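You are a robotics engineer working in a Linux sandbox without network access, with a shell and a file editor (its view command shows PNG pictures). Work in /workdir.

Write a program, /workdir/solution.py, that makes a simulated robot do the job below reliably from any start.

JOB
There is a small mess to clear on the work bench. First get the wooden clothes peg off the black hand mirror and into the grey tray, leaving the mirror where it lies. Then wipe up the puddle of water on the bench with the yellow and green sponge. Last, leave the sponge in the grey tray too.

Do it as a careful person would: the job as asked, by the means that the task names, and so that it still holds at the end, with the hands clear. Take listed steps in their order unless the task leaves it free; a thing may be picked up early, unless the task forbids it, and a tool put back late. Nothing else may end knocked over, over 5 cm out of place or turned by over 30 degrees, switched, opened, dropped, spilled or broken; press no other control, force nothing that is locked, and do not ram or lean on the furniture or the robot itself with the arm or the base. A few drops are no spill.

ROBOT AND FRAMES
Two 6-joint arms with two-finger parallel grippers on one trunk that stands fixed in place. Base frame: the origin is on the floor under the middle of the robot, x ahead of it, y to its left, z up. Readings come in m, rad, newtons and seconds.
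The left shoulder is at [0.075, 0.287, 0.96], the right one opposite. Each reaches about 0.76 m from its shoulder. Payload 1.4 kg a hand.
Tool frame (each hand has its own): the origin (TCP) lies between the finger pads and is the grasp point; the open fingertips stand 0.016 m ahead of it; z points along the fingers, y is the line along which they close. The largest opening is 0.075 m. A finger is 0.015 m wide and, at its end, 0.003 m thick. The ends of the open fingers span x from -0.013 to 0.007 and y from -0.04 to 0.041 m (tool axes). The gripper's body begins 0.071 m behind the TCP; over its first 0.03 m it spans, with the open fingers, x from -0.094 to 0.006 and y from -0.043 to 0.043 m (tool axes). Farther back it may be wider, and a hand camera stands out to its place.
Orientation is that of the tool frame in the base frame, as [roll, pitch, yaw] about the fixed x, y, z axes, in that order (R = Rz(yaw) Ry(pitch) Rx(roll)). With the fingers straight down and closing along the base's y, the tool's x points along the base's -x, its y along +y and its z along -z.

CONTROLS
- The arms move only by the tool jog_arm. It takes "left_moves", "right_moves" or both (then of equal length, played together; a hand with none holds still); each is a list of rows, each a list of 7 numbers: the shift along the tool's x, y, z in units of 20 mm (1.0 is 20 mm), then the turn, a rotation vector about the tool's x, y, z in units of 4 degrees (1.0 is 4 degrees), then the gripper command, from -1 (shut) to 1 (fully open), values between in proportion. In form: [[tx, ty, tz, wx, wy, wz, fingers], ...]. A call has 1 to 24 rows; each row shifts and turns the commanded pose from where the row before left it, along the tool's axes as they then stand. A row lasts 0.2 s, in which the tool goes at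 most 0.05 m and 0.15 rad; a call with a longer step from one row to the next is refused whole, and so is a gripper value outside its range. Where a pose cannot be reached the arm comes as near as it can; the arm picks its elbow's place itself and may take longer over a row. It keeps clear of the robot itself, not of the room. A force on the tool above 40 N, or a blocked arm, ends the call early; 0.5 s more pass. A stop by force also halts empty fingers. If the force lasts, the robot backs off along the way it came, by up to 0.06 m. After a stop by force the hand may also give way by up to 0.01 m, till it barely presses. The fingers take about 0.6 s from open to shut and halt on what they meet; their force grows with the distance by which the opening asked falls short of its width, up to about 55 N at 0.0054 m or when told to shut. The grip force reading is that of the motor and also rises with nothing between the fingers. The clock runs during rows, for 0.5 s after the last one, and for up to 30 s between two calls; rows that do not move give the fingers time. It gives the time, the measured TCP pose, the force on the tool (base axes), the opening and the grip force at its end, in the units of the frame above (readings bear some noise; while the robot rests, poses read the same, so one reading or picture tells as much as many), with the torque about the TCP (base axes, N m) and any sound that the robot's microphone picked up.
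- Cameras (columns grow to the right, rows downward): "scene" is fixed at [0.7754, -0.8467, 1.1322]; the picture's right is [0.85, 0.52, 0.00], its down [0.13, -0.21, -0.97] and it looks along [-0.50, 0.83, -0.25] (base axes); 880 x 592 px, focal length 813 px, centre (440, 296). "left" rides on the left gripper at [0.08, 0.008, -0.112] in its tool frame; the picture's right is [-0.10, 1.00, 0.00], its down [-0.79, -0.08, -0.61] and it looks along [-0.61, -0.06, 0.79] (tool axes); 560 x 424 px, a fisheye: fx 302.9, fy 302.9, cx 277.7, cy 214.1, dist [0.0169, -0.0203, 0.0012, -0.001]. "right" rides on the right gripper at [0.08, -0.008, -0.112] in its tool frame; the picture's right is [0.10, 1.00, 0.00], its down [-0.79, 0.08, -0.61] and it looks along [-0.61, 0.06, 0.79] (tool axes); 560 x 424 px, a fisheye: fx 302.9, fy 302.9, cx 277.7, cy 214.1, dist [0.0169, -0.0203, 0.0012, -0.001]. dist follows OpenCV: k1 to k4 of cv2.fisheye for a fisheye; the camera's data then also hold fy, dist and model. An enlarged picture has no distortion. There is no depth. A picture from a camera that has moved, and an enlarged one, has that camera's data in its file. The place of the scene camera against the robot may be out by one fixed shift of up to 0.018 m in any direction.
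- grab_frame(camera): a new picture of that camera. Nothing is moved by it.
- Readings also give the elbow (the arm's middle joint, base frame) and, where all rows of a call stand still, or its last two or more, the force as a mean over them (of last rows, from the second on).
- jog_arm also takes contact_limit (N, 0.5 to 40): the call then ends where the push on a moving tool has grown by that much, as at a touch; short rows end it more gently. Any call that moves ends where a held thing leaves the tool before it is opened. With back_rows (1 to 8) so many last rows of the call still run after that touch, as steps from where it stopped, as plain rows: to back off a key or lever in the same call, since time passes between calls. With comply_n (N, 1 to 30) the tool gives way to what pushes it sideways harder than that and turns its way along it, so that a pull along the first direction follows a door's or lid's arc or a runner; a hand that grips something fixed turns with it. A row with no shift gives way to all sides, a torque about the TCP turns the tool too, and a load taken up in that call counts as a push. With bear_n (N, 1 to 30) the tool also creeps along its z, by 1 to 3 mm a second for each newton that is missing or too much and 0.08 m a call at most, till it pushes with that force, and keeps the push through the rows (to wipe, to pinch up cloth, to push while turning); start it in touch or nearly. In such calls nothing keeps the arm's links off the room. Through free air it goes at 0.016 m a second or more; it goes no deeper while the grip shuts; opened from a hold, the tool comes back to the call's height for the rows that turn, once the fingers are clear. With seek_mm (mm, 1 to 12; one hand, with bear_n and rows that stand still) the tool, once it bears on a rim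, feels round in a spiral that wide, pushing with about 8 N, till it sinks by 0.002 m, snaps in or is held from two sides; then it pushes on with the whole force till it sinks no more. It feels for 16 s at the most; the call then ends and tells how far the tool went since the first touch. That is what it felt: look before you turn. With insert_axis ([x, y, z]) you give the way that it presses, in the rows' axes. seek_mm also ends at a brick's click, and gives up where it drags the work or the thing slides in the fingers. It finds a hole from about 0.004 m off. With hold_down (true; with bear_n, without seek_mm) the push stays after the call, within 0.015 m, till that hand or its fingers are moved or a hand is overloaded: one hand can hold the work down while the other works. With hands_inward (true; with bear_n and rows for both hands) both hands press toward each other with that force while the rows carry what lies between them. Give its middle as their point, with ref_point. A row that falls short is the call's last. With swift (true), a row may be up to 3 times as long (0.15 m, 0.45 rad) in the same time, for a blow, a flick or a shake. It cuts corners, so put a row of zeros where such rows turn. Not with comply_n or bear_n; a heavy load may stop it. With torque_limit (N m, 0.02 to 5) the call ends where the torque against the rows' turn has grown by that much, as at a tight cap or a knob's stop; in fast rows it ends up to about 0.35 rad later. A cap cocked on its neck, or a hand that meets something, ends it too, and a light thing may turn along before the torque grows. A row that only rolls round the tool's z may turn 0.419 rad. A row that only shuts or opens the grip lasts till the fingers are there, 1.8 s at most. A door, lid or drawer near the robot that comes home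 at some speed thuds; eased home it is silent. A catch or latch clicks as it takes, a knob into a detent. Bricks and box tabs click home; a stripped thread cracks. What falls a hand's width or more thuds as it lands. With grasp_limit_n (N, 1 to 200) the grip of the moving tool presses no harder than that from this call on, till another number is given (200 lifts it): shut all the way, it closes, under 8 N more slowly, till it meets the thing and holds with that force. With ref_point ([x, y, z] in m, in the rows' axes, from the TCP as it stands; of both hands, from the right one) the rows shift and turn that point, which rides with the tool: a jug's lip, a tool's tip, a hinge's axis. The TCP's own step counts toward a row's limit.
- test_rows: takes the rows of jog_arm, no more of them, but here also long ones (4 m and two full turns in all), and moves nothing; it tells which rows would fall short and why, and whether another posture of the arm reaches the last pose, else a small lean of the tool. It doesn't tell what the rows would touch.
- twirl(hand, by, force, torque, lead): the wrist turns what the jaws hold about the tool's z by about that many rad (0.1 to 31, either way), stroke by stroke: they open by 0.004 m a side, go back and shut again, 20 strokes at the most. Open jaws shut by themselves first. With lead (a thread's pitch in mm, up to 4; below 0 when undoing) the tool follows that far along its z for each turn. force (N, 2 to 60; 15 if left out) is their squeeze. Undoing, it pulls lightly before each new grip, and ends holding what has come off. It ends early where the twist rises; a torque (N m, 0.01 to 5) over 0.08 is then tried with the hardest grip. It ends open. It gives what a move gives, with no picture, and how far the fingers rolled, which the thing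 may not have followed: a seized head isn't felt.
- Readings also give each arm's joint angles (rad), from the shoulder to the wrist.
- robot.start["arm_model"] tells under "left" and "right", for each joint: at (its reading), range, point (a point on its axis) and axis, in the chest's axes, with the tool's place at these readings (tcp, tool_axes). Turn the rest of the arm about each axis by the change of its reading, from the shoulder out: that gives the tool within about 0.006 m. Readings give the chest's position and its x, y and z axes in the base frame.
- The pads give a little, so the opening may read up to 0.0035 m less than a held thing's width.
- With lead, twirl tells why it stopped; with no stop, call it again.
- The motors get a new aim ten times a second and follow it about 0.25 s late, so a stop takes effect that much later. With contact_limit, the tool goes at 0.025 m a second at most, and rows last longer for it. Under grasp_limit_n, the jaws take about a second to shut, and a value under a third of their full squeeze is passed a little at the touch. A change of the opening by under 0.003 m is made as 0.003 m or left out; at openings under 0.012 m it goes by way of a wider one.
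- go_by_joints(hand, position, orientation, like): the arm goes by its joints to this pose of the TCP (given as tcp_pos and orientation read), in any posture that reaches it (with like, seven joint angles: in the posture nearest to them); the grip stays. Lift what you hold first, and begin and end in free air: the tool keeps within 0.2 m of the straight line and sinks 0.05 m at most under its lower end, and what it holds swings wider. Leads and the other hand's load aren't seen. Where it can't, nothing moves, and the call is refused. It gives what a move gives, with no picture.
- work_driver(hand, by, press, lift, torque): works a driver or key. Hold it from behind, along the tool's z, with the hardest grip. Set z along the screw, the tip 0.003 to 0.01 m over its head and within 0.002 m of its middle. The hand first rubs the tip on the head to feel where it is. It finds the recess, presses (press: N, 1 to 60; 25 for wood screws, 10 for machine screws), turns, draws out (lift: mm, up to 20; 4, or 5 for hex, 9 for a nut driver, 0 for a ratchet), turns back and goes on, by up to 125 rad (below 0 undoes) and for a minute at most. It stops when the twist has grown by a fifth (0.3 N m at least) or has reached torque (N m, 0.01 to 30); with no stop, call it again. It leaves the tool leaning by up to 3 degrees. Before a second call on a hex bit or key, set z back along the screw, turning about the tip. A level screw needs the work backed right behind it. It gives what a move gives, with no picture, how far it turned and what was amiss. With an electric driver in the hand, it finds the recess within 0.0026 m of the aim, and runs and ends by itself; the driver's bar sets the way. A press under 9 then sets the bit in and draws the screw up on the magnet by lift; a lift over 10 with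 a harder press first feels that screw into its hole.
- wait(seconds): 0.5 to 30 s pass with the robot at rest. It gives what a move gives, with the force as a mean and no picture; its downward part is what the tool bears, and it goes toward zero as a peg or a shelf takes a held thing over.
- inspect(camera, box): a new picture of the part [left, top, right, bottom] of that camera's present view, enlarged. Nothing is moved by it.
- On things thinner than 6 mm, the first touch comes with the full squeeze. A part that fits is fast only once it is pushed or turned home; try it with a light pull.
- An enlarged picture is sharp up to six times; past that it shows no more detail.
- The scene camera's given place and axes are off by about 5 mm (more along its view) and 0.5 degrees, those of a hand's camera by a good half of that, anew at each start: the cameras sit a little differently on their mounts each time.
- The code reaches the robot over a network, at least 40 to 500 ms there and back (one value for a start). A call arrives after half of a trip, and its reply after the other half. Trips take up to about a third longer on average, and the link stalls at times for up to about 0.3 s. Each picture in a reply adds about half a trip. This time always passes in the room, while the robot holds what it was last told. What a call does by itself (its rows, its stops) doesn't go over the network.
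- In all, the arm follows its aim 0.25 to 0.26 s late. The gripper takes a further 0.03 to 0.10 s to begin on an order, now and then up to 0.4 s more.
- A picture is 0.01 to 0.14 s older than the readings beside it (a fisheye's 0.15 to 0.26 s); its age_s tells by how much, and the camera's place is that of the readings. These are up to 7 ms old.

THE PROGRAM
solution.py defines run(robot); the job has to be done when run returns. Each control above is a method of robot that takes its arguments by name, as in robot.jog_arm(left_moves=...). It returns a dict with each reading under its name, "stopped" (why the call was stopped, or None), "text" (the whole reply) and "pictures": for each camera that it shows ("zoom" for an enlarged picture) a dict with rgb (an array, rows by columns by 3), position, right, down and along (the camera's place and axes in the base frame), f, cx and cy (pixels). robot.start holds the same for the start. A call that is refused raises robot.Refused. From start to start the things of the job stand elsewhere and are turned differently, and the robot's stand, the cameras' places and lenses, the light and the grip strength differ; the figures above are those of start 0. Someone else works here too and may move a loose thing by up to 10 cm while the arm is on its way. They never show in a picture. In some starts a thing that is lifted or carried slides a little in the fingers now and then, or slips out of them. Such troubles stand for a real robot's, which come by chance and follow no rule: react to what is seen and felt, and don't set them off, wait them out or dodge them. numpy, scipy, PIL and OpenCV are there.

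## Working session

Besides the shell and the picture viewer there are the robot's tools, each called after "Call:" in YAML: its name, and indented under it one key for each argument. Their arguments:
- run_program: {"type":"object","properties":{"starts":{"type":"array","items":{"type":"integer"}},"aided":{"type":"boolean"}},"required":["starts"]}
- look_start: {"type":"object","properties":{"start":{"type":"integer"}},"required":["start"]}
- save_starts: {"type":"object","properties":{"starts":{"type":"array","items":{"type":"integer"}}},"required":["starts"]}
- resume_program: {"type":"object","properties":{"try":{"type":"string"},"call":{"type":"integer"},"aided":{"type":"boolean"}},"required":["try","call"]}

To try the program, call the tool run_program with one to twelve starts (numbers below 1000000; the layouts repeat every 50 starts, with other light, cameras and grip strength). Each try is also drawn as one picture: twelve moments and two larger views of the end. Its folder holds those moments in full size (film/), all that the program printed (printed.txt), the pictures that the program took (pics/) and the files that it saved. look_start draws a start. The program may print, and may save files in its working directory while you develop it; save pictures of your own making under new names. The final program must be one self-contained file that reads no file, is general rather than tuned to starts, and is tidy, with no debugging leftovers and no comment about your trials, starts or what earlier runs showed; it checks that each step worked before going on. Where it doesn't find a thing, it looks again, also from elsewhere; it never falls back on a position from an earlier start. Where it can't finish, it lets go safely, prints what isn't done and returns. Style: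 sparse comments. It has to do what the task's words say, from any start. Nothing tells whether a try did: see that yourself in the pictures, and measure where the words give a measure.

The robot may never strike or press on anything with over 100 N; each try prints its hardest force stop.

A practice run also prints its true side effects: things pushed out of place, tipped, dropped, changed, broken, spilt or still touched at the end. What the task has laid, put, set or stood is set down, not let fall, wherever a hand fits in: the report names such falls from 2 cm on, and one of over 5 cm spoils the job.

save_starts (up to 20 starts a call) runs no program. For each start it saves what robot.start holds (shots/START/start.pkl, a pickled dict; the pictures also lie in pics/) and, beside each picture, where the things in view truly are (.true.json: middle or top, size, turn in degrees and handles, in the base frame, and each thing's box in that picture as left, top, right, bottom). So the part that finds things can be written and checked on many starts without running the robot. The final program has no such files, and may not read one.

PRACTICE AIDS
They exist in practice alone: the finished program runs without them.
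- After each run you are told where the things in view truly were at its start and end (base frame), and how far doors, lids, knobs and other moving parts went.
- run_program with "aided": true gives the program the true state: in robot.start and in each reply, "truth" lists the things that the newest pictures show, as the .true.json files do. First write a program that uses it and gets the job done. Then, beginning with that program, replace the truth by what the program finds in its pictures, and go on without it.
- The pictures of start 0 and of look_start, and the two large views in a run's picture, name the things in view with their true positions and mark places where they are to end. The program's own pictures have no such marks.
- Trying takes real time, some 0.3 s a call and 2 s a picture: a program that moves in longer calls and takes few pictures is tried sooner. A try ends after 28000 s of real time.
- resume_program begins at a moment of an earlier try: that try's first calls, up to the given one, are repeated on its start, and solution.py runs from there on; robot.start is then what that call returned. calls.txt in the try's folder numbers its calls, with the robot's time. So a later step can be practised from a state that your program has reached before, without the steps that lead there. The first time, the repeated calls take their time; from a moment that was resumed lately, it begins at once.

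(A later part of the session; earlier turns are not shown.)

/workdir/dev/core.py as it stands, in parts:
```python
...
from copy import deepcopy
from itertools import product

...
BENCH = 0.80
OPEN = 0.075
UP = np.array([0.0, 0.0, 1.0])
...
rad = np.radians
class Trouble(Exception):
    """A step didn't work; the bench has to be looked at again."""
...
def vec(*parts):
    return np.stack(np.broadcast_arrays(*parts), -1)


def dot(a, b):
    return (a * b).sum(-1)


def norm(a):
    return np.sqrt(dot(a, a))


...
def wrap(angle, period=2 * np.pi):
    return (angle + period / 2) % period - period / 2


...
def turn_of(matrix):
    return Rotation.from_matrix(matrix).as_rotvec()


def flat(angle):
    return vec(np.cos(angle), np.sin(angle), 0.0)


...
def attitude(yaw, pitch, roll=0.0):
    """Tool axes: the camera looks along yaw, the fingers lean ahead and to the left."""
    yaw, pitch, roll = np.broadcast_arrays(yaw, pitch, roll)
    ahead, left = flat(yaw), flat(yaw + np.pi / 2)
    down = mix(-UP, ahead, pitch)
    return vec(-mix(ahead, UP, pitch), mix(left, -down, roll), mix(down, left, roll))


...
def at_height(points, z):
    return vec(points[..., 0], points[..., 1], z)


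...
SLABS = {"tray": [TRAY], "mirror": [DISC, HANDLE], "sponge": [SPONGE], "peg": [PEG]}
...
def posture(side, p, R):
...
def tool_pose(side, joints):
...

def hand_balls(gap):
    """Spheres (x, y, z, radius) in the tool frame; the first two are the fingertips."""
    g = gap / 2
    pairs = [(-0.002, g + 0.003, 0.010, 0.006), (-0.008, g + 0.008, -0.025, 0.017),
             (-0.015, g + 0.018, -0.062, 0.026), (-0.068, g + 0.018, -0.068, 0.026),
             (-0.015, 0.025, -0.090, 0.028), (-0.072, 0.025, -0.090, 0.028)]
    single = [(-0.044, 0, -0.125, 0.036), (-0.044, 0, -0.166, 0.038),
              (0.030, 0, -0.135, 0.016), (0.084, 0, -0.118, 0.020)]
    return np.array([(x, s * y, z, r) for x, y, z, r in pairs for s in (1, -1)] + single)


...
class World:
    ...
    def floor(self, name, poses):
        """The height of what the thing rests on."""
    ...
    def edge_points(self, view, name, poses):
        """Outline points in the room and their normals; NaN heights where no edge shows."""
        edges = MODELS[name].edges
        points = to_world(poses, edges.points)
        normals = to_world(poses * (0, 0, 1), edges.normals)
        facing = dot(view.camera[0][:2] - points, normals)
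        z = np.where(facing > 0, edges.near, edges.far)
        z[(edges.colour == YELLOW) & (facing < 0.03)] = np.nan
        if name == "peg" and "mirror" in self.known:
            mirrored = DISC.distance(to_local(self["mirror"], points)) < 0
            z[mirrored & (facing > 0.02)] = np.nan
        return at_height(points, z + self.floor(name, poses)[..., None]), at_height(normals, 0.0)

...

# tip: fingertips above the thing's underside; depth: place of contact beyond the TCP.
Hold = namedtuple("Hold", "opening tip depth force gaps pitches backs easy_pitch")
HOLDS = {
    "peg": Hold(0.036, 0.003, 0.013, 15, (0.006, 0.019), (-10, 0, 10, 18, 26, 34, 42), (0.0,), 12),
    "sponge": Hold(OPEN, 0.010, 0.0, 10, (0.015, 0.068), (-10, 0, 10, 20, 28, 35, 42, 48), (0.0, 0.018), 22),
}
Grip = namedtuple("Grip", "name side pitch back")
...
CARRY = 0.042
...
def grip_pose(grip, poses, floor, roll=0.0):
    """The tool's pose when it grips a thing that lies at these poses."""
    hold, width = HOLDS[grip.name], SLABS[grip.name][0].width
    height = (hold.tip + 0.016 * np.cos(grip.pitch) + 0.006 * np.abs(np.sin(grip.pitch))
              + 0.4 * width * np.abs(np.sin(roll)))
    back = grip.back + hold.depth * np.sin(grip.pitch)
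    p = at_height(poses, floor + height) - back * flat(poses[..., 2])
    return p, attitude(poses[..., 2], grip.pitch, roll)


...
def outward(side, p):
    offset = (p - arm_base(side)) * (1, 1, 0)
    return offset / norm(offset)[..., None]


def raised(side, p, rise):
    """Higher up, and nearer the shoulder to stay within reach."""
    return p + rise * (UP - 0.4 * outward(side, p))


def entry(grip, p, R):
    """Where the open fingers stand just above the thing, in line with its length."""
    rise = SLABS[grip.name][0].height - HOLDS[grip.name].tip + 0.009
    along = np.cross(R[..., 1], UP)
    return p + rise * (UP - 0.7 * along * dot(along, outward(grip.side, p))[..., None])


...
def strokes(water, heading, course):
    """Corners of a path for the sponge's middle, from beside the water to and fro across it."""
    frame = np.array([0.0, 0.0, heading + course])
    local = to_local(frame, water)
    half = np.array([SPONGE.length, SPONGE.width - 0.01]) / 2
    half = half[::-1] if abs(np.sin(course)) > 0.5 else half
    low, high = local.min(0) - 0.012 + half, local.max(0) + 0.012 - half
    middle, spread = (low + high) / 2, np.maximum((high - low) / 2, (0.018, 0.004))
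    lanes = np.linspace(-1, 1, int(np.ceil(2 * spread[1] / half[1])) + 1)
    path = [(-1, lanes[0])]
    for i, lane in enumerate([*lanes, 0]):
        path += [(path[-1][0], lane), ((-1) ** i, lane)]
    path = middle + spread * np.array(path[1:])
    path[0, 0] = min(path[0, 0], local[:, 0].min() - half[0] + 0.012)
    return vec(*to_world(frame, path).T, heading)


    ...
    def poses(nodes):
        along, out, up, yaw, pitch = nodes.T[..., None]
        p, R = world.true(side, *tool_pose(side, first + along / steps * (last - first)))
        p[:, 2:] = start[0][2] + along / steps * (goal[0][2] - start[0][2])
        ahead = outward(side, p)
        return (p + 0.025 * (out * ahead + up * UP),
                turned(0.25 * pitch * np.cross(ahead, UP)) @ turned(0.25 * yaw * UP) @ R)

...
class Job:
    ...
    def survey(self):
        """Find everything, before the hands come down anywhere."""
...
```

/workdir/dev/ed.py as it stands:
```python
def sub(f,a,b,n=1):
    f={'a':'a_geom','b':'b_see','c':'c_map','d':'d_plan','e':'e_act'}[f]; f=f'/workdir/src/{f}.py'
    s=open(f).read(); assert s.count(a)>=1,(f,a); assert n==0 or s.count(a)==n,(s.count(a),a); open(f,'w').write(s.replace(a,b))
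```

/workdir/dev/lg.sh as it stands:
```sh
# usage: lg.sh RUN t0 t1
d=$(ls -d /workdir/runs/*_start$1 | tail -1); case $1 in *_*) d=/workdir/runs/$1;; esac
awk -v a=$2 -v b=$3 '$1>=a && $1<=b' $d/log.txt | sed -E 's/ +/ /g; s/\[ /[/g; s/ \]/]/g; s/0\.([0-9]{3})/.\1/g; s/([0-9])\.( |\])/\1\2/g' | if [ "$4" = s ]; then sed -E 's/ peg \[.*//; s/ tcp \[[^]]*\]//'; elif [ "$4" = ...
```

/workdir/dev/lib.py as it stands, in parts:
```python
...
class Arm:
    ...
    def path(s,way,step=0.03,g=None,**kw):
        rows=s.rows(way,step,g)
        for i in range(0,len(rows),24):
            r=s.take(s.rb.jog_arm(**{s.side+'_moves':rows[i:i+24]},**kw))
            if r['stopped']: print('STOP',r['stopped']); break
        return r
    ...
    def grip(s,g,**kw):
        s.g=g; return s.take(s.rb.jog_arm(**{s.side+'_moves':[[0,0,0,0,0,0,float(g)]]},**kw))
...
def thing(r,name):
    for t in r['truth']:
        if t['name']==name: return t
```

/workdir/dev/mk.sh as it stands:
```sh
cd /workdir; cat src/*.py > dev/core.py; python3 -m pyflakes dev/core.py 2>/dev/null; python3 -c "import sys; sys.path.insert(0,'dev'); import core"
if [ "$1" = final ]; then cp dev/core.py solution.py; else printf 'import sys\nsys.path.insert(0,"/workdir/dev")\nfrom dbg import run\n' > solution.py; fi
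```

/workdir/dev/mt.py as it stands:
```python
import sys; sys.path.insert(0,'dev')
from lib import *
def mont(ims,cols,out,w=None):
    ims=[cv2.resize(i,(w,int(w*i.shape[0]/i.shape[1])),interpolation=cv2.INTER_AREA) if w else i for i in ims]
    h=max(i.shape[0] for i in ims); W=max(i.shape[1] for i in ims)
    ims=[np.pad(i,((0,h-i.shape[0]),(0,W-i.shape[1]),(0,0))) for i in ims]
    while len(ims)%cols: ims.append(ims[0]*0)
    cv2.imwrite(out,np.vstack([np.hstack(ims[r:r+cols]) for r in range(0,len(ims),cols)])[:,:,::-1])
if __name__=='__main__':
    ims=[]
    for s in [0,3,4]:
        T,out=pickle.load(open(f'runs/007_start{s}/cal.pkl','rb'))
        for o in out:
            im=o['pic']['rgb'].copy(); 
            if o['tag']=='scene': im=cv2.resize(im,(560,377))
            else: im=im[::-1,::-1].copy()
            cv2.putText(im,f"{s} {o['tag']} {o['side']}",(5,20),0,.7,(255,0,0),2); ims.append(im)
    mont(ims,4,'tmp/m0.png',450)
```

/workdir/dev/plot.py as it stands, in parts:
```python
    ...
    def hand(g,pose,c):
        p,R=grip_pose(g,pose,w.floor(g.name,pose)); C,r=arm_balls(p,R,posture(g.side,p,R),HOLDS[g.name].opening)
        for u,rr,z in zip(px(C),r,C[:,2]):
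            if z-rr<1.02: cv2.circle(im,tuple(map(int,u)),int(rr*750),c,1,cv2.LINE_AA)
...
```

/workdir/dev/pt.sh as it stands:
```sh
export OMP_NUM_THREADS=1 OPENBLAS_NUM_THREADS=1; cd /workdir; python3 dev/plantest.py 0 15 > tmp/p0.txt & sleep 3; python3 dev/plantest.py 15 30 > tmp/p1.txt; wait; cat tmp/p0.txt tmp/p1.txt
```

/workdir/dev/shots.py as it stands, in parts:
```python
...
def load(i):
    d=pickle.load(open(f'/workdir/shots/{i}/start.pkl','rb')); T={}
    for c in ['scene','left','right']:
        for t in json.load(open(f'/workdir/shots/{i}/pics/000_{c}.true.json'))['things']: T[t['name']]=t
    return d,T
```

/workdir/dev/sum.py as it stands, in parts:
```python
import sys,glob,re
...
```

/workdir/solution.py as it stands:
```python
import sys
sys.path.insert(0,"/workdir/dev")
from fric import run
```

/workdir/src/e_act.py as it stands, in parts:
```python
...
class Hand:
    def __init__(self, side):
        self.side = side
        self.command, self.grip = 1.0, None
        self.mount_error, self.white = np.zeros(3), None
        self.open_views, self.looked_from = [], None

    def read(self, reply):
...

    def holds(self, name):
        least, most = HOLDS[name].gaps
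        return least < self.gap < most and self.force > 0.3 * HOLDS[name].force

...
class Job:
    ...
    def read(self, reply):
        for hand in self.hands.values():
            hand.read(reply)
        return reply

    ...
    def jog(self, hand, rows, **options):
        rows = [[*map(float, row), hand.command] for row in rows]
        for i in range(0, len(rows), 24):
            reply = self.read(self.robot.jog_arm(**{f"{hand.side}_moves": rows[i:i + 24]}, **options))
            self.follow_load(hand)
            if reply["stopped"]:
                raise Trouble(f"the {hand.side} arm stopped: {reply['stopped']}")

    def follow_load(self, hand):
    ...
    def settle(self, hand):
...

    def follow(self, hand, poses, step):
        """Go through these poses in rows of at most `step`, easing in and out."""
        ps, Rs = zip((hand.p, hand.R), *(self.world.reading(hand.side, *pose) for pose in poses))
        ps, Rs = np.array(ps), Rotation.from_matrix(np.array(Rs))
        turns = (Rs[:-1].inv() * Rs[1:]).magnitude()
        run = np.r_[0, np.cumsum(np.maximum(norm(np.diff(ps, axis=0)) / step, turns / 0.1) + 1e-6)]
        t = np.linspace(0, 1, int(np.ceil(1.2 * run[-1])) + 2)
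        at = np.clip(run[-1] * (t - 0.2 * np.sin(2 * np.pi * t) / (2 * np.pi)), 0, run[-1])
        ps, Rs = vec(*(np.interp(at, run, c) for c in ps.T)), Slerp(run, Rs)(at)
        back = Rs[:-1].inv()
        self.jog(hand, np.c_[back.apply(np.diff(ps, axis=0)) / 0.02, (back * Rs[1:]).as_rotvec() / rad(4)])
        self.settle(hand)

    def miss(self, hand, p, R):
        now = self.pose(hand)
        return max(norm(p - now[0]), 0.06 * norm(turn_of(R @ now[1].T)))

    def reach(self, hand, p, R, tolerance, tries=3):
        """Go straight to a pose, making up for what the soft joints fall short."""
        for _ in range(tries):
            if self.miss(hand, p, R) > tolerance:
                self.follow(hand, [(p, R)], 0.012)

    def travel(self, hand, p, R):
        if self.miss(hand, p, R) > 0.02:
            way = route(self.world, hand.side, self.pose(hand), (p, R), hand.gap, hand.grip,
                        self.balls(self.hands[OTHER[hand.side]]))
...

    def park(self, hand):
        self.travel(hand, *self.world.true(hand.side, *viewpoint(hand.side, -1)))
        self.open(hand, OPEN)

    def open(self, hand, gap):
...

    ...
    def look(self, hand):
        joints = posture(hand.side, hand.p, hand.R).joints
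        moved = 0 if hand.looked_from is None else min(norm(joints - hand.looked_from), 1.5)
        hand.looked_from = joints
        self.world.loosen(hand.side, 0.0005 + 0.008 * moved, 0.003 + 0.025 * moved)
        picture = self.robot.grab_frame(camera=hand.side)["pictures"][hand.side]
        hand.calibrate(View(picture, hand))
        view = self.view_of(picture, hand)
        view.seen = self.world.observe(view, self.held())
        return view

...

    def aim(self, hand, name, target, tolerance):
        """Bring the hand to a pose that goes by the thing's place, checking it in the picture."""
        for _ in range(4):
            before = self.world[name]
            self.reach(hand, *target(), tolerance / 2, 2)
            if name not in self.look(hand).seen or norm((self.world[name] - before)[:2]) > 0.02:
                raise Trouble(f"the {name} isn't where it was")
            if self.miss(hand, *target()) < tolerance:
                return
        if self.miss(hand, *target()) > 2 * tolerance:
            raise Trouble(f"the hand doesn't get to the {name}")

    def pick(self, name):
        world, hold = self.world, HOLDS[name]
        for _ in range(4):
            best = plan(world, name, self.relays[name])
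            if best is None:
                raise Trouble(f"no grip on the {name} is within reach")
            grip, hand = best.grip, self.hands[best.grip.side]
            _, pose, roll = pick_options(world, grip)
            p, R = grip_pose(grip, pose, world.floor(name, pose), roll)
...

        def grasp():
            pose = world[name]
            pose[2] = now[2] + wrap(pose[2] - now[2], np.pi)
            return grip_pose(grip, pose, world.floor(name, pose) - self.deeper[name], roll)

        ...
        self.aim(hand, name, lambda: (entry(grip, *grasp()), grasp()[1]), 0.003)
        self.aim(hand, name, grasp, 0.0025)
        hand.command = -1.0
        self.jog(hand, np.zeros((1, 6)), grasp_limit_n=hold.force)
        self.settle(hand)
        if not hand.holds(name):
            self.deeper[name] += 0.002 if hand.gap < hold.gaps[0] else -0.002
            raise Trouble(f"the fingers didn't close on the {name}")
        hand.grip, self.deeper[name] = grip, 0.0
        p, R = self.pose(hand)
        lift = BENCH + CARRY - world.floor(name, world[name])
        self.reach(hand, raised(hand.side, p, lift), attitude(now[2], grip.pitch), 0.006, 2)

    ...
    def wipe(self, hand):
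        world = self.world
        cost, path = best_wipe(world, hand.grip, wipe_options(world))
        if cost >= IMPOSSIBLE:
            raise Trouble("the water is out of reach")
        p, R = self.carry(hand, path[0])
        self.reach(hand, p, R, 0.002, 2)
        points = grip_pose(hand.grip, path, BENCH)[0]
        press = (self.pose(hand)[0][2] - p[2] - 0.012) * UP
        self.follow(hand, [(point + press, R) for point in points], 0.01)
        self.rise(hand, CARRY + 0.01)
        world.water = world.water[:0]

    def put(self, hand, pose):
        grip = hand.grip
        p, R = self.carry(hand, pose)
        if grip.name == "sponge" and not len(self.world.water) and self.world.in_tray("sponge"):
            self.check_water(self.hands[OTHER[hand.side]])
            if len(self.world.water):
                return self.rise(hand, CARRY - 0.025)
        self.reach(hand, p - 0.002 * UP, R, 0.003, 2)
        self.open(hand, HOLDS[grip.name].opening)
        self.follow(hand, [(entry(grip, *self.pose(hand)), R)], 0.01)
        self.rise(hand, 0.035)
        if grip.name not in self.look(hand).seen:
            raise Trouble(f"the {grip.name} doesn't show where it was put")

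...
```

```bash
cd /workdir && sed -i 's#^d=.*#case $1 in *_*) d=/workdir/runs/$1;; *) d=$(ls -d /workdir/runs/*_start$1 | tail -1);; esac#' dev/lg.sh && cat > /tmp/e.py <<'EOF'
import sys; sys.path.insert(0,'/workdir/dev')
from ed import sub
sub('a','''def hand_balls(gap):''','''def joint_play(arm):
    """How far friction keeps each moving joint behind its command; the shoulder's grows with its load."""
    lever = norm((arm.motor - arm.shoulder)[..., :2]).clip(0.25)
    return vec(0.0037, 0.034 * lever - 0.004, 0.0053, 0.0042, 0.0065, 0.0054)


def hand_balls(gap):''')
sub('b','''        return at_height(points, z + self.floor(name, poses)[..., None]), at_height(normals, 0.0)''',
'''        slant = -0.4 * facing / norm(view.camera[0][:2] - points)
        return at_height(points, z + self.floor(name, poses)[..., None]), at_height(normals, slant)''')
sub('d','''    p = at_height(poses, floor + height) - back * flat(poses[..., 2])
''','''    aside = 0.013 * np.sin(roll)[..., None] * flat(poses[..., 2] + np.pi / 2)
    p = at_height(poses, floor + height) - back * flat(poses[..., 2]) - aside
''')
sub('d','''def entry(grip, p, R):
    """Where the open fingers stand just above the thing, in line with its length."""
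    rise = SLABS[grip.name][0].height - HOLDS[grip.name].tip + 0.009
    along = np.cross(R[..., 1], UP)
    return p + rise * (UP - 0.7 * along * dot(along, outward(grip.side, p))[..., None])
''','''def way_out(side, p, R):
    """The step up per unit of height that keeps open fingers beside what lies between them."""
    along = np.cross(UP, R[..., 0])
    along = np.cross(along / norm(along)[..., None], UP)
    return UP - 0.7 * along * dot(along, outward(side, p))[..., None]


def entry(grip, p, R, share=1.0):
    """Where the open fingers stand just above the thing."""
    rise = SLABS[grip.name][0].height - HOLDS[grip.name].tip + 0.008
    return p + share * rise * way_out(grip.side, p, R)
''')
sub('d','(0.018, 0.004))','(0.028, 0.005))')
sub('d','enumerate([*lanes, 0])','enumerate([*lanes, *lanes[::-1]])')
sub('d','- half[0] + 0.012)','- half[0] - 0.006)')
sub('e','''        self.command, self.grip = 1.0, None
''','''        self.command, self.grip, self.lag = 1.0, None, np.zeros(6)
''')
sub('e','''    def holds(self, name):''','''    def arm(self):
        return posture(self.side, self.p, self.R)

    def holds(self, name):''')
sub('e','''            self.follow_load(hand)
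            if reply["stopped"]:
                raise''','''            self.follow_load(hand)
            if reply["stopped"]:
                hand.lag = np.zeros(6)
                raise''')
sub('e','''        ps, Rs = vec(*(np.interp(at, run, c) for c in ps.T)), Slerp(run, Rs)(at)
        back = Rs[:-1].inv()
        self.jog(hand, np.c_[back.apply(np.diff(ps, axis=0)) / 0.02, (back * Rs[1:]).as_rotvec() / rad(4)])
        self.settle(hand)

    def miss(self, hand, p, R):
        now = self.pose(hand)
        return max(norm(p - now[0]), 0.06 * norm(turn_of(R @ now[1].T)))

    def reach(self, hand, p, R, tolerance, tries=3):
        """Go straight to a pose, making up for what the soft joints fall short."""
        for _ in range(tries):
            if self.miss(hand, p, R) > tolerance:
                self.follow(hand, [(p, R)], 0.012)

    def travel(self, hand, p, R):
        if self.miss(hand, p, R) > 0.02:
''','''        arm = posture(hand.side, vec(*(np.interp(at, run, c) for c in ps.T)), Slerp(run, Rs)(at).as_matrix())
        lags = [hand.lag]
        for change, play in zip(np.diff(arm.joints, axis=0), joint_play(arm)[1:]):
            lags.append(np.clip(lags[-1] + 12 * change, -play, play))
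        aims = arm.joints + lags
        ps, Rs = tool_pose(hand.side, aims)
        back = np.swapaxes(Rs[:-1], 1, 2)
        hand.lag = lags[-1]
        self.jog(hand, np.c_[dot(back, np.diff(ps, axis=0)[:, None]) / 0.02, turn_of(back @ Rs[1:]) / rad(4)])
        self.settle(hand)
        hand.lag = (hand.lag + np.clip(aims[-1] - hand.arm().joints, -play, play)) / 2

    def miss(self, hand, p, R, tolerance):
        """Above 1 if the hand is off by more than the tolerance: one, or along, across and up."""
        now = self.pose(hand)
        across = np.cross(R[:, 0], UP) / norm(R[:2, 0])
        off = (p - now[0]) @ vec(np.cross(across, UP), across, UP) / tolerance
        return max(np.abs(off).max(), 0.1 * norm(turn_of(R @ now[1].T)) / np.max(tolerance))

    def reach(self, hand, p, R, tolerance, tries=3):
        """Go straight to a pose, making up for what the soft joints fall short."""
        for _ in range(tries):
            if self.miss(hand, p, R, tolerance) > 1:
                self.follow(hand, [(p, R)], 0.01)

    def travel(self, hand, p, R):
        if self.miss(hand, p, R, 0.02) > 1:
''')
sub('e','''    def park(self, hand):''','''    def withdraw(self, hand, name):
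        """Open and leave the thing's sides without brushing them."""
        self.open(hand, HOLDS[name].opening)
        p, R = self.pose(hand)
        height = self.world.floor(name, self.world[name]) + SLABS[name][0].height + 0.024 - p[2]
        if height > 0:
            self.reach(hand, p + height * way_out(hand.side, p, R), R, 0.006, 2)
        self.rise(hand, 0.035)

    def park(self, hand):''')
sub('e','joints = posture(hand.side, hand.p, hand.R).joints','joints = hand.arm().joints')
s=open('/workdir/src/e_act.py').read()
a=s.index('    def aim(self'); b=s.index('    def pick(self')
s=s[:a]+'''    def aim(self, hand, name, target, tolerance):
        """Bring the hand to a pose that goes by the thing's place, checking it in the picture."""
        for _ in range(4):
            before = self.world[name]
            self.reach(hand, *target(), tolerance)
            if name not in self.look(hand).seen or norm((self.world[name] - before)[:2]) > 0.02:
                raise Trouble(f"the {name} isn't where it was")
            if self.miss(hand, *target(), tolerance) < 1.2:
                return
        if self.miss(hand, *target(), tolerance) > 2:
            raise Trouble(f"the hand doesn't get to the {name}")

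'''+s[b:]
a=s.index('        def grasp():'); b=s.index('        hand.grip, self.deeper[name] = grip, 0.0')
s=s[:a]+'''        def target(share):
            pose = world[name]
            pose[2] = now[2] + wrap(pose[2] - now[2], np.pi)
            p, R = grip_pose(grip, pose, world.floor(name, pose) - self.deeper[name], roll)
            return entry(grip, p, R, share), R

        self.open(hand, hold.opening)
        try:
            for share, tolerance in hold.descent:
                self.aim(hand, name, partial(target, share), np.array(tolerance) / 1000)
            hand.command = -1.0
            self.jog(hand, np.zeros((1, 6)), grasp_limit_n=hold.force)
            self.settle(hand)
            if not hand.holds(name):
                self.deeper[name] += 0.002 if hand.gap < hold.gaps[0] else -0.002
                raise Trouble(f"the fingers didn't close on the {name}")
        except Trouble:
            self.withdraw(hand, name)
            raise
'''+s[b:]
open('/workdir/src/e_act.py','w').write(s)
sub('a','from itertools','from functools import partial\nfrom itertools')
sub('e','''        self.open(hand, HOLDS[grip.name].opening)
        self.follow(hand, [(entry(grip, *self.pose(hand)), R)], 0.01)
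        self.rise(hand, 0.035)
''','''        self.withdraw(hand, grip.name)
''')
sub('e','''        for hand in self.hands.values():
            self.follow(hand, [(vec(*hand.p[:2], 1.07), hand.R)], 0.03)
''','''        for hand in self.hands.values():
            self.follow(hand, [(vec(*hand.p[:2], 1.07), attitude(0.0, rad(20)))], 0.03)
''')
sub('e','''        self.follow(hand, [(point + press, R) for point in points], 0.01)
        self.rise(hand, CARRY + 0.01)
''','''        clear = raised(hand.side, points[-1], CARRY)
        self.follow(hand, [(point, R) for point in (*(points + press), points[-1] + 0.01 * UP, clear)], 0.01)
''')
sub('d','''# tip: fingertips above the thing's underside; depth: place of contact beyond the TCP.
Hold = namedtuple("Hold", "opening tip depth force gaps pitches backs easy_pitch")
HOLDS = {
    "peg": Hold(0.036, 0.003, 0.013, 15, (0.006, 0.019), (-10, 0, 10, 18, 26, 34, 42), (0.0,), 12),
    "sponge": Hold(OPEN, 0.010, 0.0, 10, (0.015, 0.068), (-10, 0, 10, 20, 28, 35, 42, 48), (0.0, 0.018), 22),
}''','''# tip: fingertips above the thing's underside; depth: place of contact beyond the TCP;
# descent: stations on the way down, with their tolerance along, across and up in mm.
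Hold = namedtuple("Hold", "opening tip depth force gaps pitches backs easy_pitch descent")
HOLDS = {
    "peg": Hold(0.036, 0.003, 0.013, 15, (0.006, 0.019), (-10, 0, 10, 18, 26, 34, 42), (0.0,), 12,
                [(1, (8, 3, 4)), (0, (7, 3, 1.8))]),
    "sponge": Hold(OPEN, 0.010, 0.0, 10, (0.015, 0.068), (-10, 0, 10, 20, 28, 35, 42, 48), (0.0, 0.018), 22,
                   [(1.3, (6, 2, 5)), (0.95, (6, 1.3, 3)), (0.5, (6, 2, 4)), (0, (7, 3, 3))]),
}''')
EOF
python3 /tmp/e.py && bash dev/mk.sh && bash dev/pt.sh | cut -c1-110 | grep -E "NO|w[4-9]|w[0-9][0-9]"
```

```text
0 peg  r10/0[1,20] l26/0[0,15] h26f2       sponge  l35/4b[1,20] w6 h24f10 5s
8 peg  r10/0[1,17] l10/0[0,12] h24f5       sponge  l35/0[3,18] w4 h16f2 5s
13 peg  r10/0[1,16] l18/0[0,12] h26f5       sponge  l48/0b[0,24] w5 h4f1 h26f5 4s
22 peg  r42/0[0,12]                         sponge  l28/-4[2,19] w9 2s
29 peg  r10/0[1,17] l-10/0[1,11] h24f5      sponge  l42/12b[7,43] w21 h4f3 h13f2 4s
```

Call:
run_program:
  starts: [5,6,7,8,9,29]

```text
start 5: the program ran to its end; ended at 230 s after 163 calls; force stops 0; side effects: none; picture: runs/011_start5/film.png
truly, at the start (base frame, m): clothes peg middle [0.496, -0.15, 0.817], turned -90.0 degrees; tray middle [0.487, 0.266, 0.808], turned -2.0 degrees; sponge middle [0.63, -0.067, 0.816]; hand mirror middle [0.5, -0.15, 0.806], turned -90.0 degrees; labelled spray head middle [0.429, 0.307, 0.91], turned -85.0 degrees; labelled spray trigger middle [0.427, 0.326, 0.978], turned to -0.0 degrees (shut 0.0, open 22.0); labelled spray bottle middle [0.43, 0.301, 0.886], turned -85.0 degrees; beige jaw middle [0.504, -0.146, 0.817], turned to -0.0 degrees (shut 0.0, open 16.0)
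truly, at the end (base frame, m): clothes peg middle [0.407, 0.214, 0.809], turned -122.0 degrees; tray middle [0.487, 0.266, 0.808], turned -2.0 degrees; sponge middle [0.544, 0.215, 0.82]; hand mirror middle [0.5, -0.15, 0.806], turned -90.0 degrees; labelled spray trigger middle [0.428, 0.326, 0.978], turned to -0.0 degrees (shut 0.0, open 22.0); labelled spray head middle [0.429, 0.307, 0.91], turned -85.0 degrees; labelled spray bottle middle [0.43, 0.301, 0.886], turned -85.0 degrees; beige jaw middle [0.415, 0.213, 0.809], turned to -0.0 degrees (shut 0.0, open 16.0)
truly, parts that move: labelled spray trigger turns from 0 (shut) to 22 (open) degrees: -0 at the start, -0 to -0 on the way, -0 at the end; beige jaw turns from 0 (shut) to 16 (open) degrees: -0 at the start, -0 to -0 on the way, -0 at the end; top left drawer slides from 0 (shut) to 400 (open) mm: 0 at the start, 0 to 0 on the way, 0 at the end; left cupboard door turns from 0 (shut) to 95 (open) degrees: 0 at the start, 0 to 0 on the way, 0 at the end; middle left drawer slides from 0 (shut) to 400 (open) mm: 0 at the start, 0 to 0 on the way, 0 at the end
Done: peg and sponge are in the tray, and the bench is dry.

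start 6: the program ran to its end; ended at 280 s after 167 calls; force stops 0; side effects: sponge was laid on the spill, not wiped over it; picture: runs/011_start6/film.png
truly, at the start (base frame, m): clothes peg middle [0.496, -0.1, 0.817], turned -90.0 degrees; tray middle [0.481, 0.351, 0.808], turned -174.0 degrees; sponge middle [0.642, 0.051, 0.816]; hand mirror middle [0.5, -0.1, 0.806], turned -90.0 degrees; labelled spray trigger middle [0.549, 0.3, 0.978], turned to -0.0 degrees (shut 0.0, open 22.0); labelled spray head middle [0.544, 0.319, 0.91], turned 103.0 degrees; labelled spray bottle middle [0.543, 0.325, 0.886], turned 103.0 degrees; beige jaw middle [0.504, -0.096, 0.817], turned to -0.0 degrees (shut 0.0, open 16.0)
truly, at the end (base frame, m): clothes peg middle [0.427, 0.31, 0.809], turned 65.0 degrees; tray middle [0.481, 0.351, 0.808], turned -174.0 degrees; sponge middle [0.642, 0.051, 0.816]; hand mirror middle [0.5, -0.1, 0.806], turned -90.0 degrees; labelled spray head middle [0.544, 0.319, 0.91], turned 103.0 degrees; labelled spray trigger middle [0.548, 0.3, 0.978], turned to -0.0 degrees (shut 0.0, open 22.0); beige jaw middle [0.419, 0.31, 0.809], turned to -0.0 degrees (shut 0.0, open 16.0); labelled spray bottle middle [0.542, 0.325, 0.886], turned 103.0 degrees
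truly, parts that move: labelled spray trigger turns from 0 (shut) to 22 (open) degrees: -0 at the start, -0 to -0 on the way, -0 at the end; beige jaw turns from 0 (shut) to 16 (open) degrees: -0 at the start, -0 to -0 on the way, -0 at the end; top left drawer slides from 0 (shut) to 400 (open) mm: 0 at the start, 0 to 0 on the way, 0 at the end; left cupboard door turns from 0 (shut) to 95 (open) degrees: 0 at the start, 0 to 0 on the way, 0 at the end; middle left drawer slides from 0 (shut) to 400 (open) mm: 0 at the start, 0 to 0 on the way, 0 at the end
no grip on the sponge is within reach; looking again
no grip on the sponge is within reach; looking again
no grip on the sponge is within reach; looking again
no grip on the sponge is within reach; looking again
no grip on the sponge is within reach; looking again
no grip on the sponge is within reach; looking again
no grip on the sponge is within reach; looking again
no grip on the sponge is within reach; looking again
no grip on the sponge is within reach; looking again
no grip on the sponge is within reach; looking again
no grip on the sponge is within reach; looking again
no grip on the sponge is within reach; looking again
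no grip on the sponge is within reach; looking again
no grip on the sponge is within reach; looking again
no grip on the sponge is within reach; looking again
Not finished: no grip on the sponge is within reach

start 7: the program ran to its end; ended at 177 s after 120 calls; force stops 0; side effects: none; picture: runs/011_start7/film.png
truly, at the start (base frame, m): clothes peg middle [0.446, -0.15, 0.817], turned -90.0 degrees; tray middle [0.457, 0.216, 0.808], turned 179.0 degrees; sponge middle [0.574, -0.116, 0.816]; hand mirror middle [0.45, -0.15, 0.806], turned -90.0 degrees; labelled spray trigger middle [0.517, 0.157, 0.978], turned to -0.0 degrees (shut 0.0, open 22.0); labelled spray head middle [0.515, 0.176, 0.91], turned 96.0 degrees; labelled spray bottle middle [0.515, 0.182, 0.886], turned 96.0 degrees; beige jaw middle [0.454, -0.146, 0.817], turned to -0.0 degrees (shut 0.0, open 16.0); top left drawer middle [0.54, 0.185, 0.667], slid to 0.0 (shut 0.0, open 0.4)
truly, at the end (base frame, m): clothes peg middle [0.418, 0.267, 0.809], turned -16.0 degrees; tray middle [0.457, 0.216, 0.808], turned 179.0 degrees; sponge middle [0.411, 0.18, 0.82]; hand mirror middle [0.45, -0.15, 0.806], turned -90.0 degrees; labelled spray head middle [0.515, 0.176, 0.91], turned 96.0 degrees; beige jaw middle [0.417, 0.274, 0.809], turned to -0.0 degrees (shut 0.0, open 16.0); labelled spray trigger middle [0.517, 0.157, 0.978], turned to -0.0 degrees (shut 0.0, open 22.0); labelled spray bottle middle [0.515, 0.182, 0.886], turned 96.0 degrees
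truly, parts that move: labelled spray trigger turns from 0 (shut) to 22 (open) degrees: -0 at the start, -0 to -0 on the way, -0 at the end; beige jaw turns from 0 (shut) to 16 (open) degrees: -0 at the start, -0 to -0 on the way, -0 at the end; top left drawer slides from 0 (shut) to 400 (open) mm: 0 at the start, 0 to 0 on the way, 0 at the end; left cupboard door turns from 0 (shut) to 95 (open) degrees: 0 at the start, 0 to 0 on the way, 0 at the end; middle left drawer slides from 0 (shut) to 400 (open) mm: 0 at the start, 0 to 0 on the way, 0 at the end
Done: peg and sponge are in the tray, and the bench is dry.

start 8: the program ran to its end; ended at 213 s after 139 calls; force stops 0; side effects: none; picture: runs/011_start8/film.png
truly, at the start (base frame, m): clothes peg middle [0.446, -0.2, 0.817], turned -90.0 degrees; tray middle [0.47, 0.234, 0.808], turned 102.0 degrees; sponge middle [0.552, 0.027, 0.816]; hand mirror middle [0.45, -0.2, 0.806], turned -90.0 degrees; labelled spray trigger middle [0.426, 0.162, 0.978], turned to -0.0 degrees (shut 0.0, open 22.0); labelled spray head middle [0.444, 0.168, 0.91], turned 19.0 degrees; labelled spray bottle middle [0.45, 0.17, 0.886], turned 19.0 degrees; beige jaw middle [0.454, -0.196, 0.817], turned to -0.0 degrees (shut 0.0, open 16.0); top left drawer middle [0.54, 0.135, 0.667], slid to 0.0 (shut 0.0, open 0.4)
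truly, at the end (base frame, m): clothes peg middle [0.404, 0.288, 0.809], turned 62.0 degrees; tray middle [0.47, 0.234, 0.808], turned 102.0 degrees; sponge middle [0.483, 0.291, 0.82]; hand mirror middle [0.45, -0.2, 0.806], turned -90.0 degrees; labelled spray trigger middle [0.427, 0.162, 0.978], turned to -0.0 degrees (shut 0.0, open 22.0); labelled spray head middle [0.445, 0.168, 0.91], turned 19.0 degrees; beige jaw middle [0.396, 0.288, 0.809], turned to -0.0 degrees (shut 0.0, open 16.0); labelled spray bottle middle [0.45, 0.17, 0.886], turned 19.0 degrees
truly, parts that move: labelled spray trigger turns from 0 (shut) to 22 (open) degrees: -0 at the start, -0 to -0 on the way, -0 at the end; beige jaw turns from 0 (shut) to 16 (open) degrees: -0 at the start, -0 to -0 on the way, -0 at the end; top left drawer slides from 0 (shut) to 400 (open) mm: 0 at the start, 0 to 0 on the way, 0 at the end; left cupboard door turns from 0 (shut) to 95 (open) degrees: 0 at the start, 0 to 0 on the way, 0 at the end; middle left drawer slides from 0 (shut) to 400 (open) mm: 0 at the start, 0 to 0 on the way, 0 at the end
Done: peg and sponge are in the tray, and the bench is dry.

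start 9: the program ran to its end; ended at 178 s after 114 calls; force stops 0; side effects: none; picture: runs/011_start9/film.png
truly, at the start (base frame, m): clothes peg middle [0.446, -0.1, 0.817], turned -90.0 degrees; tray middle [0.47, 0.29, 0.808], turned -90.0 degrees; sponge middle [0.571, 0.005, 0.816]; hand mirror middle [0.45, -0.1, 0.806], turned -90.0 degrees; labelled spray head middle [0.509, 0.349, 0.91], turned -173.0 degrees; labelled spray trigger middle [0.528, 0.351, 0.978], turned to -0.0 degrees (shut 0.0, open 22.0); labelled spray bottle middle [0.503, 0.348, 0.886], turned -173.0 degrees; beige jaw middle [0.454, -0.096, 0.817], turned to -0.0 degrees (shut 0.0, open 16.0); top left drawer middle [0.54, 0.235, 0.667], slid to 0.0 (shut 0.0, open 0.4)
truly, at the end (base frame, m): clothes peg middle [0.527, 0.231, 0.809], turned 75.0 degrees; tray middle [0.47, 0.29, 0.808], turned -90.0 degrees; sponge middle [0.444, 0.24, 0.82]; hand mirror middle [0.45, -0.1, 0.806], turned -90.0 degrees; labelled spray head middle [0.509, 0.349, 0.91], turned -173.0 degrees; labelled spray trigger middle [0.528, 0.351, 0.978], turned to -0.0 degrees (shut 0.0, open 22.0); labelled spray bottle middle [0.503, 0.348, 0.886], turned -173.0 degrees; beige jaw middle [0.519, 0.23, 0.809], turned to -0.0 degrees (shut 0.0, open 16.0)
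truly, parts that move: labelled spray trigger turns from 0 (shut) to 22 (open) degrees: -0 at the start, -0 to -0 on the way, -0 at the end; beige jaw turns from 0 (shut) to 16 (open) degrees: -0 at the start, -0 to -0 on the way, -0 at the end; top left drawer slides from 0 (shut) to 400 (open) mm: 0 at the start, 0 to 0 on the way, 0 at the end; left cupboard door turns from 0 (shut) to 95 (open) degrees: 0 at the start, 0 to 0 on the way, 0 at the end; middle left drawer slides from 0 (shut) to 400 (open) mm: 0 at the start, 0 to 0 on the way, 0 at the end
Done: peg and sponge are in the tray, and the bench is dry.

start 29: the program ran to its end; ended at 294 s after 170 calls; force stops 0; side effects: sponge is still touched; picture: runs/011_start29/film.png
truly, at the start (base frame, m): clothes peg middle [0.496, -0.15, 0.817], turned -90.0 degrees; tray middle [0.528, 0.253, 0.808], turned 81.0 degrees; sponge middle [0.645, -0.013, 0.816]; hand mirror middle [0.5, -0.15, 0.806], turned -90.0 degrees; labelled spray trigger middle [0.461, 0.201, 0.978], turned to -0.0 degrees (shut 0.0, open 22.0); labelled spray head middle [0.48, 0.201, 0.91], turned -2.0 degrees; labelled spray bottle middle [0.486, 0.201, 0.886], turned -2.0 degrees; beige jaw middle [0.504, -0.146, 0.817], turned to -0.0 degrees (shut 0.0, open 16.0)
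truly, at the end (base frame, m): clothes peg middle [0.581, 0.306, 0.809], turned -68.0 degrees; tray middle [0.528, 0.253, 0.808], turned 81.0 degrees; sponge middle [0.49, 0.302, 0.846]; hand mirror middle [0.5, -0.15, 0.806], turned -90.0 degrees; labelled spray bottle middle [0.486, 0.201, 0.886], turned -2.0 degrees; beige jaw middle [0.587, 0.312, 0.809], turned to -0.0 degrees (shut 0.0, open 16.0); labelled spray head middle [0.48, 0.201, 0.91], turned -2.0 degrees; top left drawer middle [0.59, 0.185, 0.667], slid to 0.0 (shut 0.0, open 0.4); squeegee middle [0.79, 0.29, 0.812], turned -2.0 degrees; middle left drawer middle [0.588, 0.185, 0.468], slid to 0.0 (shut 0.0, open 0.4)
truly, parts that move: labelled spray trigger turns from 0 (shut) to 22 (open) degrees: -0 at the start, -0 to -0 on the way, -0 at the end; beige jaw turns from 0 (shut) to 16 (open) degrees: -0 at the start, -0 to -0 on the way, -0 at the end; top left drawer slides from 0 (shut) to 400 (open) mm: 0 at the start, 0 to 0 on the way, 0 at the end; left cupboard door turns from 0 (shut) to 95 (open) degrees: 0 at the start, 0 to 0 on the way, 0 at the end; middle left drawer slides from 0 (shut) to 400 (open) mm: 0 at the start, 0 to 0 on the way, 0 at the end
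the sponge isn't where it was; looking again
the sponge can't be taken anywhere with this grip; looking again
the sponge can't be taken anywhere with this grip; looking again
the sponge can't be taken anywhere with this grip; looking again
the sponge can't be taken anywhere with this grip; looking again
the sponge can't be taken anywhere with this grip; looking again
the sponge can't be taken anywhere with this grip; looking again
the sponge can't be taken anywhere with this grip; looking again
the sponge can't be taken anywhere with this grip; looking again
the sponge can't be taken anywhere with this grip; looking again
the sponge can't be taken anywhere with this grip; looking again
the sponge can't be taken anywhere with this grip; looking again
the sponge can't be taken anywhere with this grip; looking again
the sponge can't be taken anywhere with this grip; looking again
the sponge can't be taken anywhere with this grip; looking again
Not finished: the sponge can't be taken anywhere with this grip
```

```bash
cd /workdir; ls runs | tail -8; python3 dev/sum.py 011 | cut -c1-260; bash dev/lg.sh 29 140 296 s | cut -c1-120 | grep -v "can't be taken\|RECOVER\|held None" | tail -42
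```

```text
010_start3
010_start56
011_start29
011_start5
011_start6
011_start7
011_start8
011_start9
5 |P tray:r42 |S wipe:r42 bench:r42 |S tray:l20 w0 w0 | 230s 163c 28l
6 |P bench:r18 |P tray:l-10 |S <125s no grip on the sponge is within reach> |S <143s no grip on the sponge is within reach> |S <153s no grip on the sponge is within reach> |S <164s no grip on the sponge is within reach> |S <174s no grip on the sponge is within
7 |P tray:l34 |S wipe:r42 tray:r42 w0 w0 | 177s 120c 23l
8 |P bench:r10 |P tray:l10 |S wipe:l35 tray:l35 w0 w0 | 213s 139c 27l
9 |P tray:l34 |S wipe:l35 tray:l35 w0 w0 | 178s 114c 21l
29 |P bench:r10 |P tray:l-10 |S <173s the sponge isn't where it was> |S wipe:l42b tray:l42b w151 <294s the sponge can't be taken anywhere with this grip> <294s the sponge can't be taken anywhere with this grip> <294s the sponge can't be taken anywhere with thi
 182 PARK right # 109
 187 move l 12 [.334 .102 1.059] err [-1.1 0.4 -1.7] 0.5 gap .0749 0.1N D .431 # 111
 187 look 21 l f0.8 t0.9 m0.9 s1.0 p0.9 fix [-0 3 -3] [0.2 1.1 1.2] sp [.655 -.013 2.181]
 192 move l 12 [.308 .382 1.068] err [-1.2 -1.3 1.1] 0.3 gap .0749 0.1N D .391 # 114
 192 look 22 l f0.8 t1.0 m0.9 s0.9 p0.9 fix [4 0 -2] [-2.3 0.8 0.8] sp [.654 -.013 2.171]
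 192 PICK sponge # 115
 192 plan sponge 39.1 left pitch 42 back .018 wipe True final True [.515 .308 -1.452]
 192 PARK right # 115
 203 move l 41 [.622 .022 .891] err [1 1.1 -0.5] 0.2 gap .0749 0.1N D .491 # 118
 203 look 23 l m0.9 s0.9 fix [3 1 -8] [0.3 1.7 0.8] sp [.652 -.018 2.187]
 206 move l 1 [.625 .014 .868] err [-0.3 -1.1 -1.9] 0.5 gap .0749 0.1N D .487 # 121
 206 look 24 l m0.9 s0.9 fix [3 2 -8] [0.5 1.6 0.9] sp [.651 -.019 2.188]
 210 move l 1 [.628 .011 .858] err [0.1 2.1 -1.3] 0.4 gap .0749 0.0N D .488 # 124
 210 look 25 l m0.9 s0.9 fix [4 2 -8] [0.6 1.7 1.1] sp [.651 -0.02 2.188]
 213 move l 1 [0.63 .007 0.86] err [1.6 -0.3 -0.1] 0.3 gap .0749 0.0N D .489 # 127
 213 look 26 l m0.9 s0.8 fix [4 2 -8] [0.7 1.8 1.2] sp [.651 -0.02 2.188]
 216 move l 1 [.628 .008 .857] err [0.1 0.7 -2.4] 0.2 gap .0749 0.1N D .488 # 130
 216 look 27 l m0.9 s0.9 fix [4 2 -9] [0.8 1.9 1.2] sp [.651 -0.02 2.187]
 219 move l 1 [.632 .001 .845] err [-1.2 0.2 -1.5] 0.3 gap .0749 0.1N D .492 # 133
 219 look 28 l m0.8 s0.9 fix [4 2 -8] [0.8 2.1 1.2] sp [.651 -0.02 2.177]
 222 move l 1 [.639 -.009 .834] err [0.6 -1.7 2.5] 0.6 gap .0749 0.0N D .497 # 136
 222 look 29 l m0.9 s0.9 fix [4 2 -9] [1.1 2.4 1.3] sp [0.65 -.022 2.161]
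 233 move l 1 [.623 -.002 .871] err [-4.4 3.2 -10.7] 1.4 gap .0273 5.7N D .514 # 142
 236 move l 1 [.625 -.005 .882] err [-2.4 0.2 0.6] 0.1 gap .0273 5.9N D .515 # 144
 236 plan sponge held 26.7 left pitch 42 back .018 wipe True final True [.515 .308 -1.452]
 236 WIPE left # 144
 244 move l 17 [.417 -0.03 .873] err [2.9 -0.7 5.2] 1.0 gap .0273 6.1N D .484 # 146
 244 look 30 l f0.8 t0.8 m0.7 fix [13 6 -3] [0.5 3.9 2.3] sp [0.43 -.017 .786]
 249 move l 1 [.419 -.033 .849] err [-0.4 0.6 -1.7] 0.4 gap .0273 6.3N D .480 # 150
 252 move l 1 [.426 -.036 .839] err [-0.6 4.1 13.6] 1.2 gap .0273 6.9N D .485 # 152
 255 move l 1 [.428 -.038 .834] err [1 2.1 8.4] 1.7 gap .0276 8.0N D .485 # 154
 272 move l 14 [.462 .009 .847] err [4.3 -4.8 -20.4] 2.1 gap .0273 6.4N D .460 # 158
 272 plan sponge held 9.9 left pitch 42 back .018 wipe False final True [.514 .308 -1.46]
 272 PUT left [.514 .308 -1.46] # 158
 284 move l 41 [0.49 .326 .862] err [-5.7 0.8 -9.7] 1.7 gap .0273 5.6N D .426 # 161
 286 move l 1 [.497 .325 .869] err [1.3 -0.2 -2.9] 0.3 gap .0273 6.3N D .430 # 163
 286 look 31 l t0.9 p0.9 fix [7 11 2] [-1.2 2.3 1.4] sp [.499 .307 -1.459]
 290 move l 1 [.502 .324 .855] err [-0.4 -1.3 -0.3] 0.3 gap .0273 5.8N D .433 # 166
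 290 look 32 r f0.9 t0.8 m0.9 fix [5 -4 0] [2.1 2.3 -0.8] sp [.504 .307 -1.461]
 290 WATER 151 share 1.00
 294 move l 1 [.495 .325 .872] err [-0.7 1.1 0] 0.5 gap .0273 6.0N D .433 # 170
 294 END calls 170 looks 32
```

```bash
cd /workdir && python3 - <<'EOF'
import cv2,sys,glob; sys.path.insert(0,'dev')
from mt import mont
d='runs/011_start29/'
print(sorted(glob.glob(d+'ov/*w*')))
ims=[cv2.imread(d+f'ov/{f}.jpg')[130:400,90:470,::-1] for f in ('019','020','029','030','031')]+[cv2.imread(d+'ov/032w.jpg')]
mont(ims,3,'tmp/m0.png',440)
EOF
bash dev/lg.sh 29 150 174 s | cut -c1-110
```

```text
['runs/011_start29/ov/032w.jpg']
 152 move l 1 [.629 0.01 .861] err [1.4 -0.9 1.4] 0.5 gap .0749 0.0N D .486 # 88
 152 look 17 l m0.9 s1.0 fix [5 1 -8] [0.6 1.7 0.9] sp [0.65 -0.02 2.181]
 156 move l 1 [.629 .009 0.86] err [2.2 0.6 -0.1] 0.5 gap .0749 0.0N D .486 # 91
 158 move l 1 [.626 .007 .859] err [-1.7 -0.8 -1] 0.5 gap .0749 0.1N D .487 # 93
 160 move l 1 [.627 .011 .859] err [0 2.8 -0.2] 0.3 gap .0749 0.0N D .485 # 95
 160 look 18 l m0.9 s0.8 fix [4 1 -9] [0.6 1.9 0.9] sp [.651 -.018 2.182]
 164 move l 1 [.634 .002 .849] err [0.2 -1.2 2.7] 0.5 gap .0749 0.1N D .491 # 98
 164 look 19 l m0.8 s0.9 fix [5 1 -9] [0.6 2.1 1] sp [.649 -.021 2.171]
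 167 move l 1 [.631 -.002 .846] err [-0.4 -2.2 -0.6] 0.5 gap .0749 0.0N D .490 # 101
 167 look 20 l m0.9 fix [5 1 -10] [0.6 1.9 1.1] sp [.649 -.021 2.173]
 170 move l 1 [.627 .003 .855] err [-0.7 0 -0.9] 0.3 gap .0749 0.0N D .486 # 104
 173 move l 1 [.615 .011 0.89] err [1.1 1 0.3] 0.2 gap .0749 0.0N D .482 # 106
 173 PRINT the sponge isn't where it was; looking again
 173 RECOVER # 106
 173 PARK left # 106
```

View /workdir/tmp/m0.png

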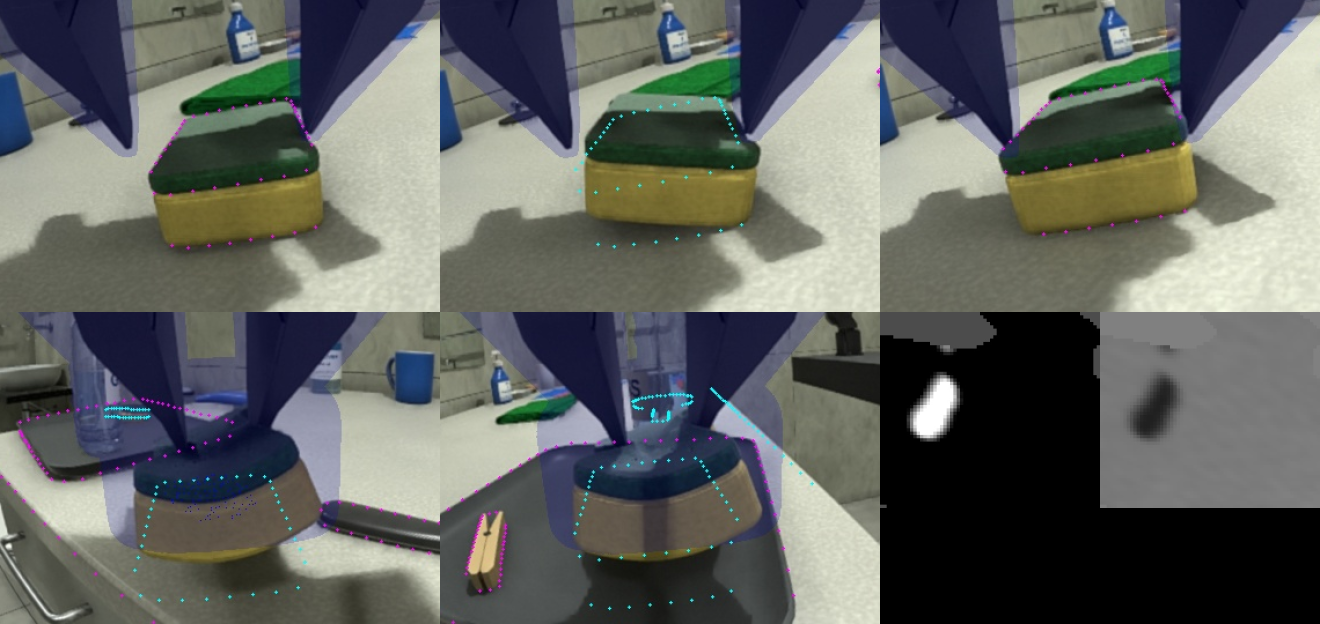

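```bash
cd /workdir && cat > dev/drag.py <<'EOF'
import sys; sys.path.insert(0,'/workdir/dev')
import dbg,core; from core import *
def work(j):
    j.survey(); w=j.world
    h=j.hands['left']
    for depth,turn,L in ((.010,.45,.05),(.016,0,.04)):
        s=vec(*w['sponge'][:2],BENCH+.032); out=outward('left',s); yaw=np.arctan2(out[1],out[0]); R=attitude(yaw,rad(45))
        tip=R@np.array([.005,0,.016]); p=s+.008*out-tip
        j.open(h,.036); j.travel(h,p+.04*UP-.015*out,R); j.look(h)
        s=vec(*w['sponge'][:2],BENCH+.032); p=s+.008*out-tip; j.reach(h,p+.008*UP,R,.003); j.look(h); a=w['sponge']
        R2=attitude(yaw+turn,rad(45)); e=p+tip-L*out-R2@np.array([.005,0,.016])
        j.follow(h,[(p-depth*UP,R)],.005); j.robot.grab_frame(camera='left')
        j.follow(h,[(e-depth*UP,R2)],.005); j.robot.grab_frame(camera='left')
        j.follow(h,[(e+.035*UP,R2)],.01); j.look(h); print('drag',depth,a,w['sponge']-a)
def run(robot):
    Job.work=work; dbg.run(robot)
EOF
printf 'import sys\nsys.path.insert(0,"/workdir/dev")\nfrom drag import run\n' > solution.py
```

```text
(no output)
```

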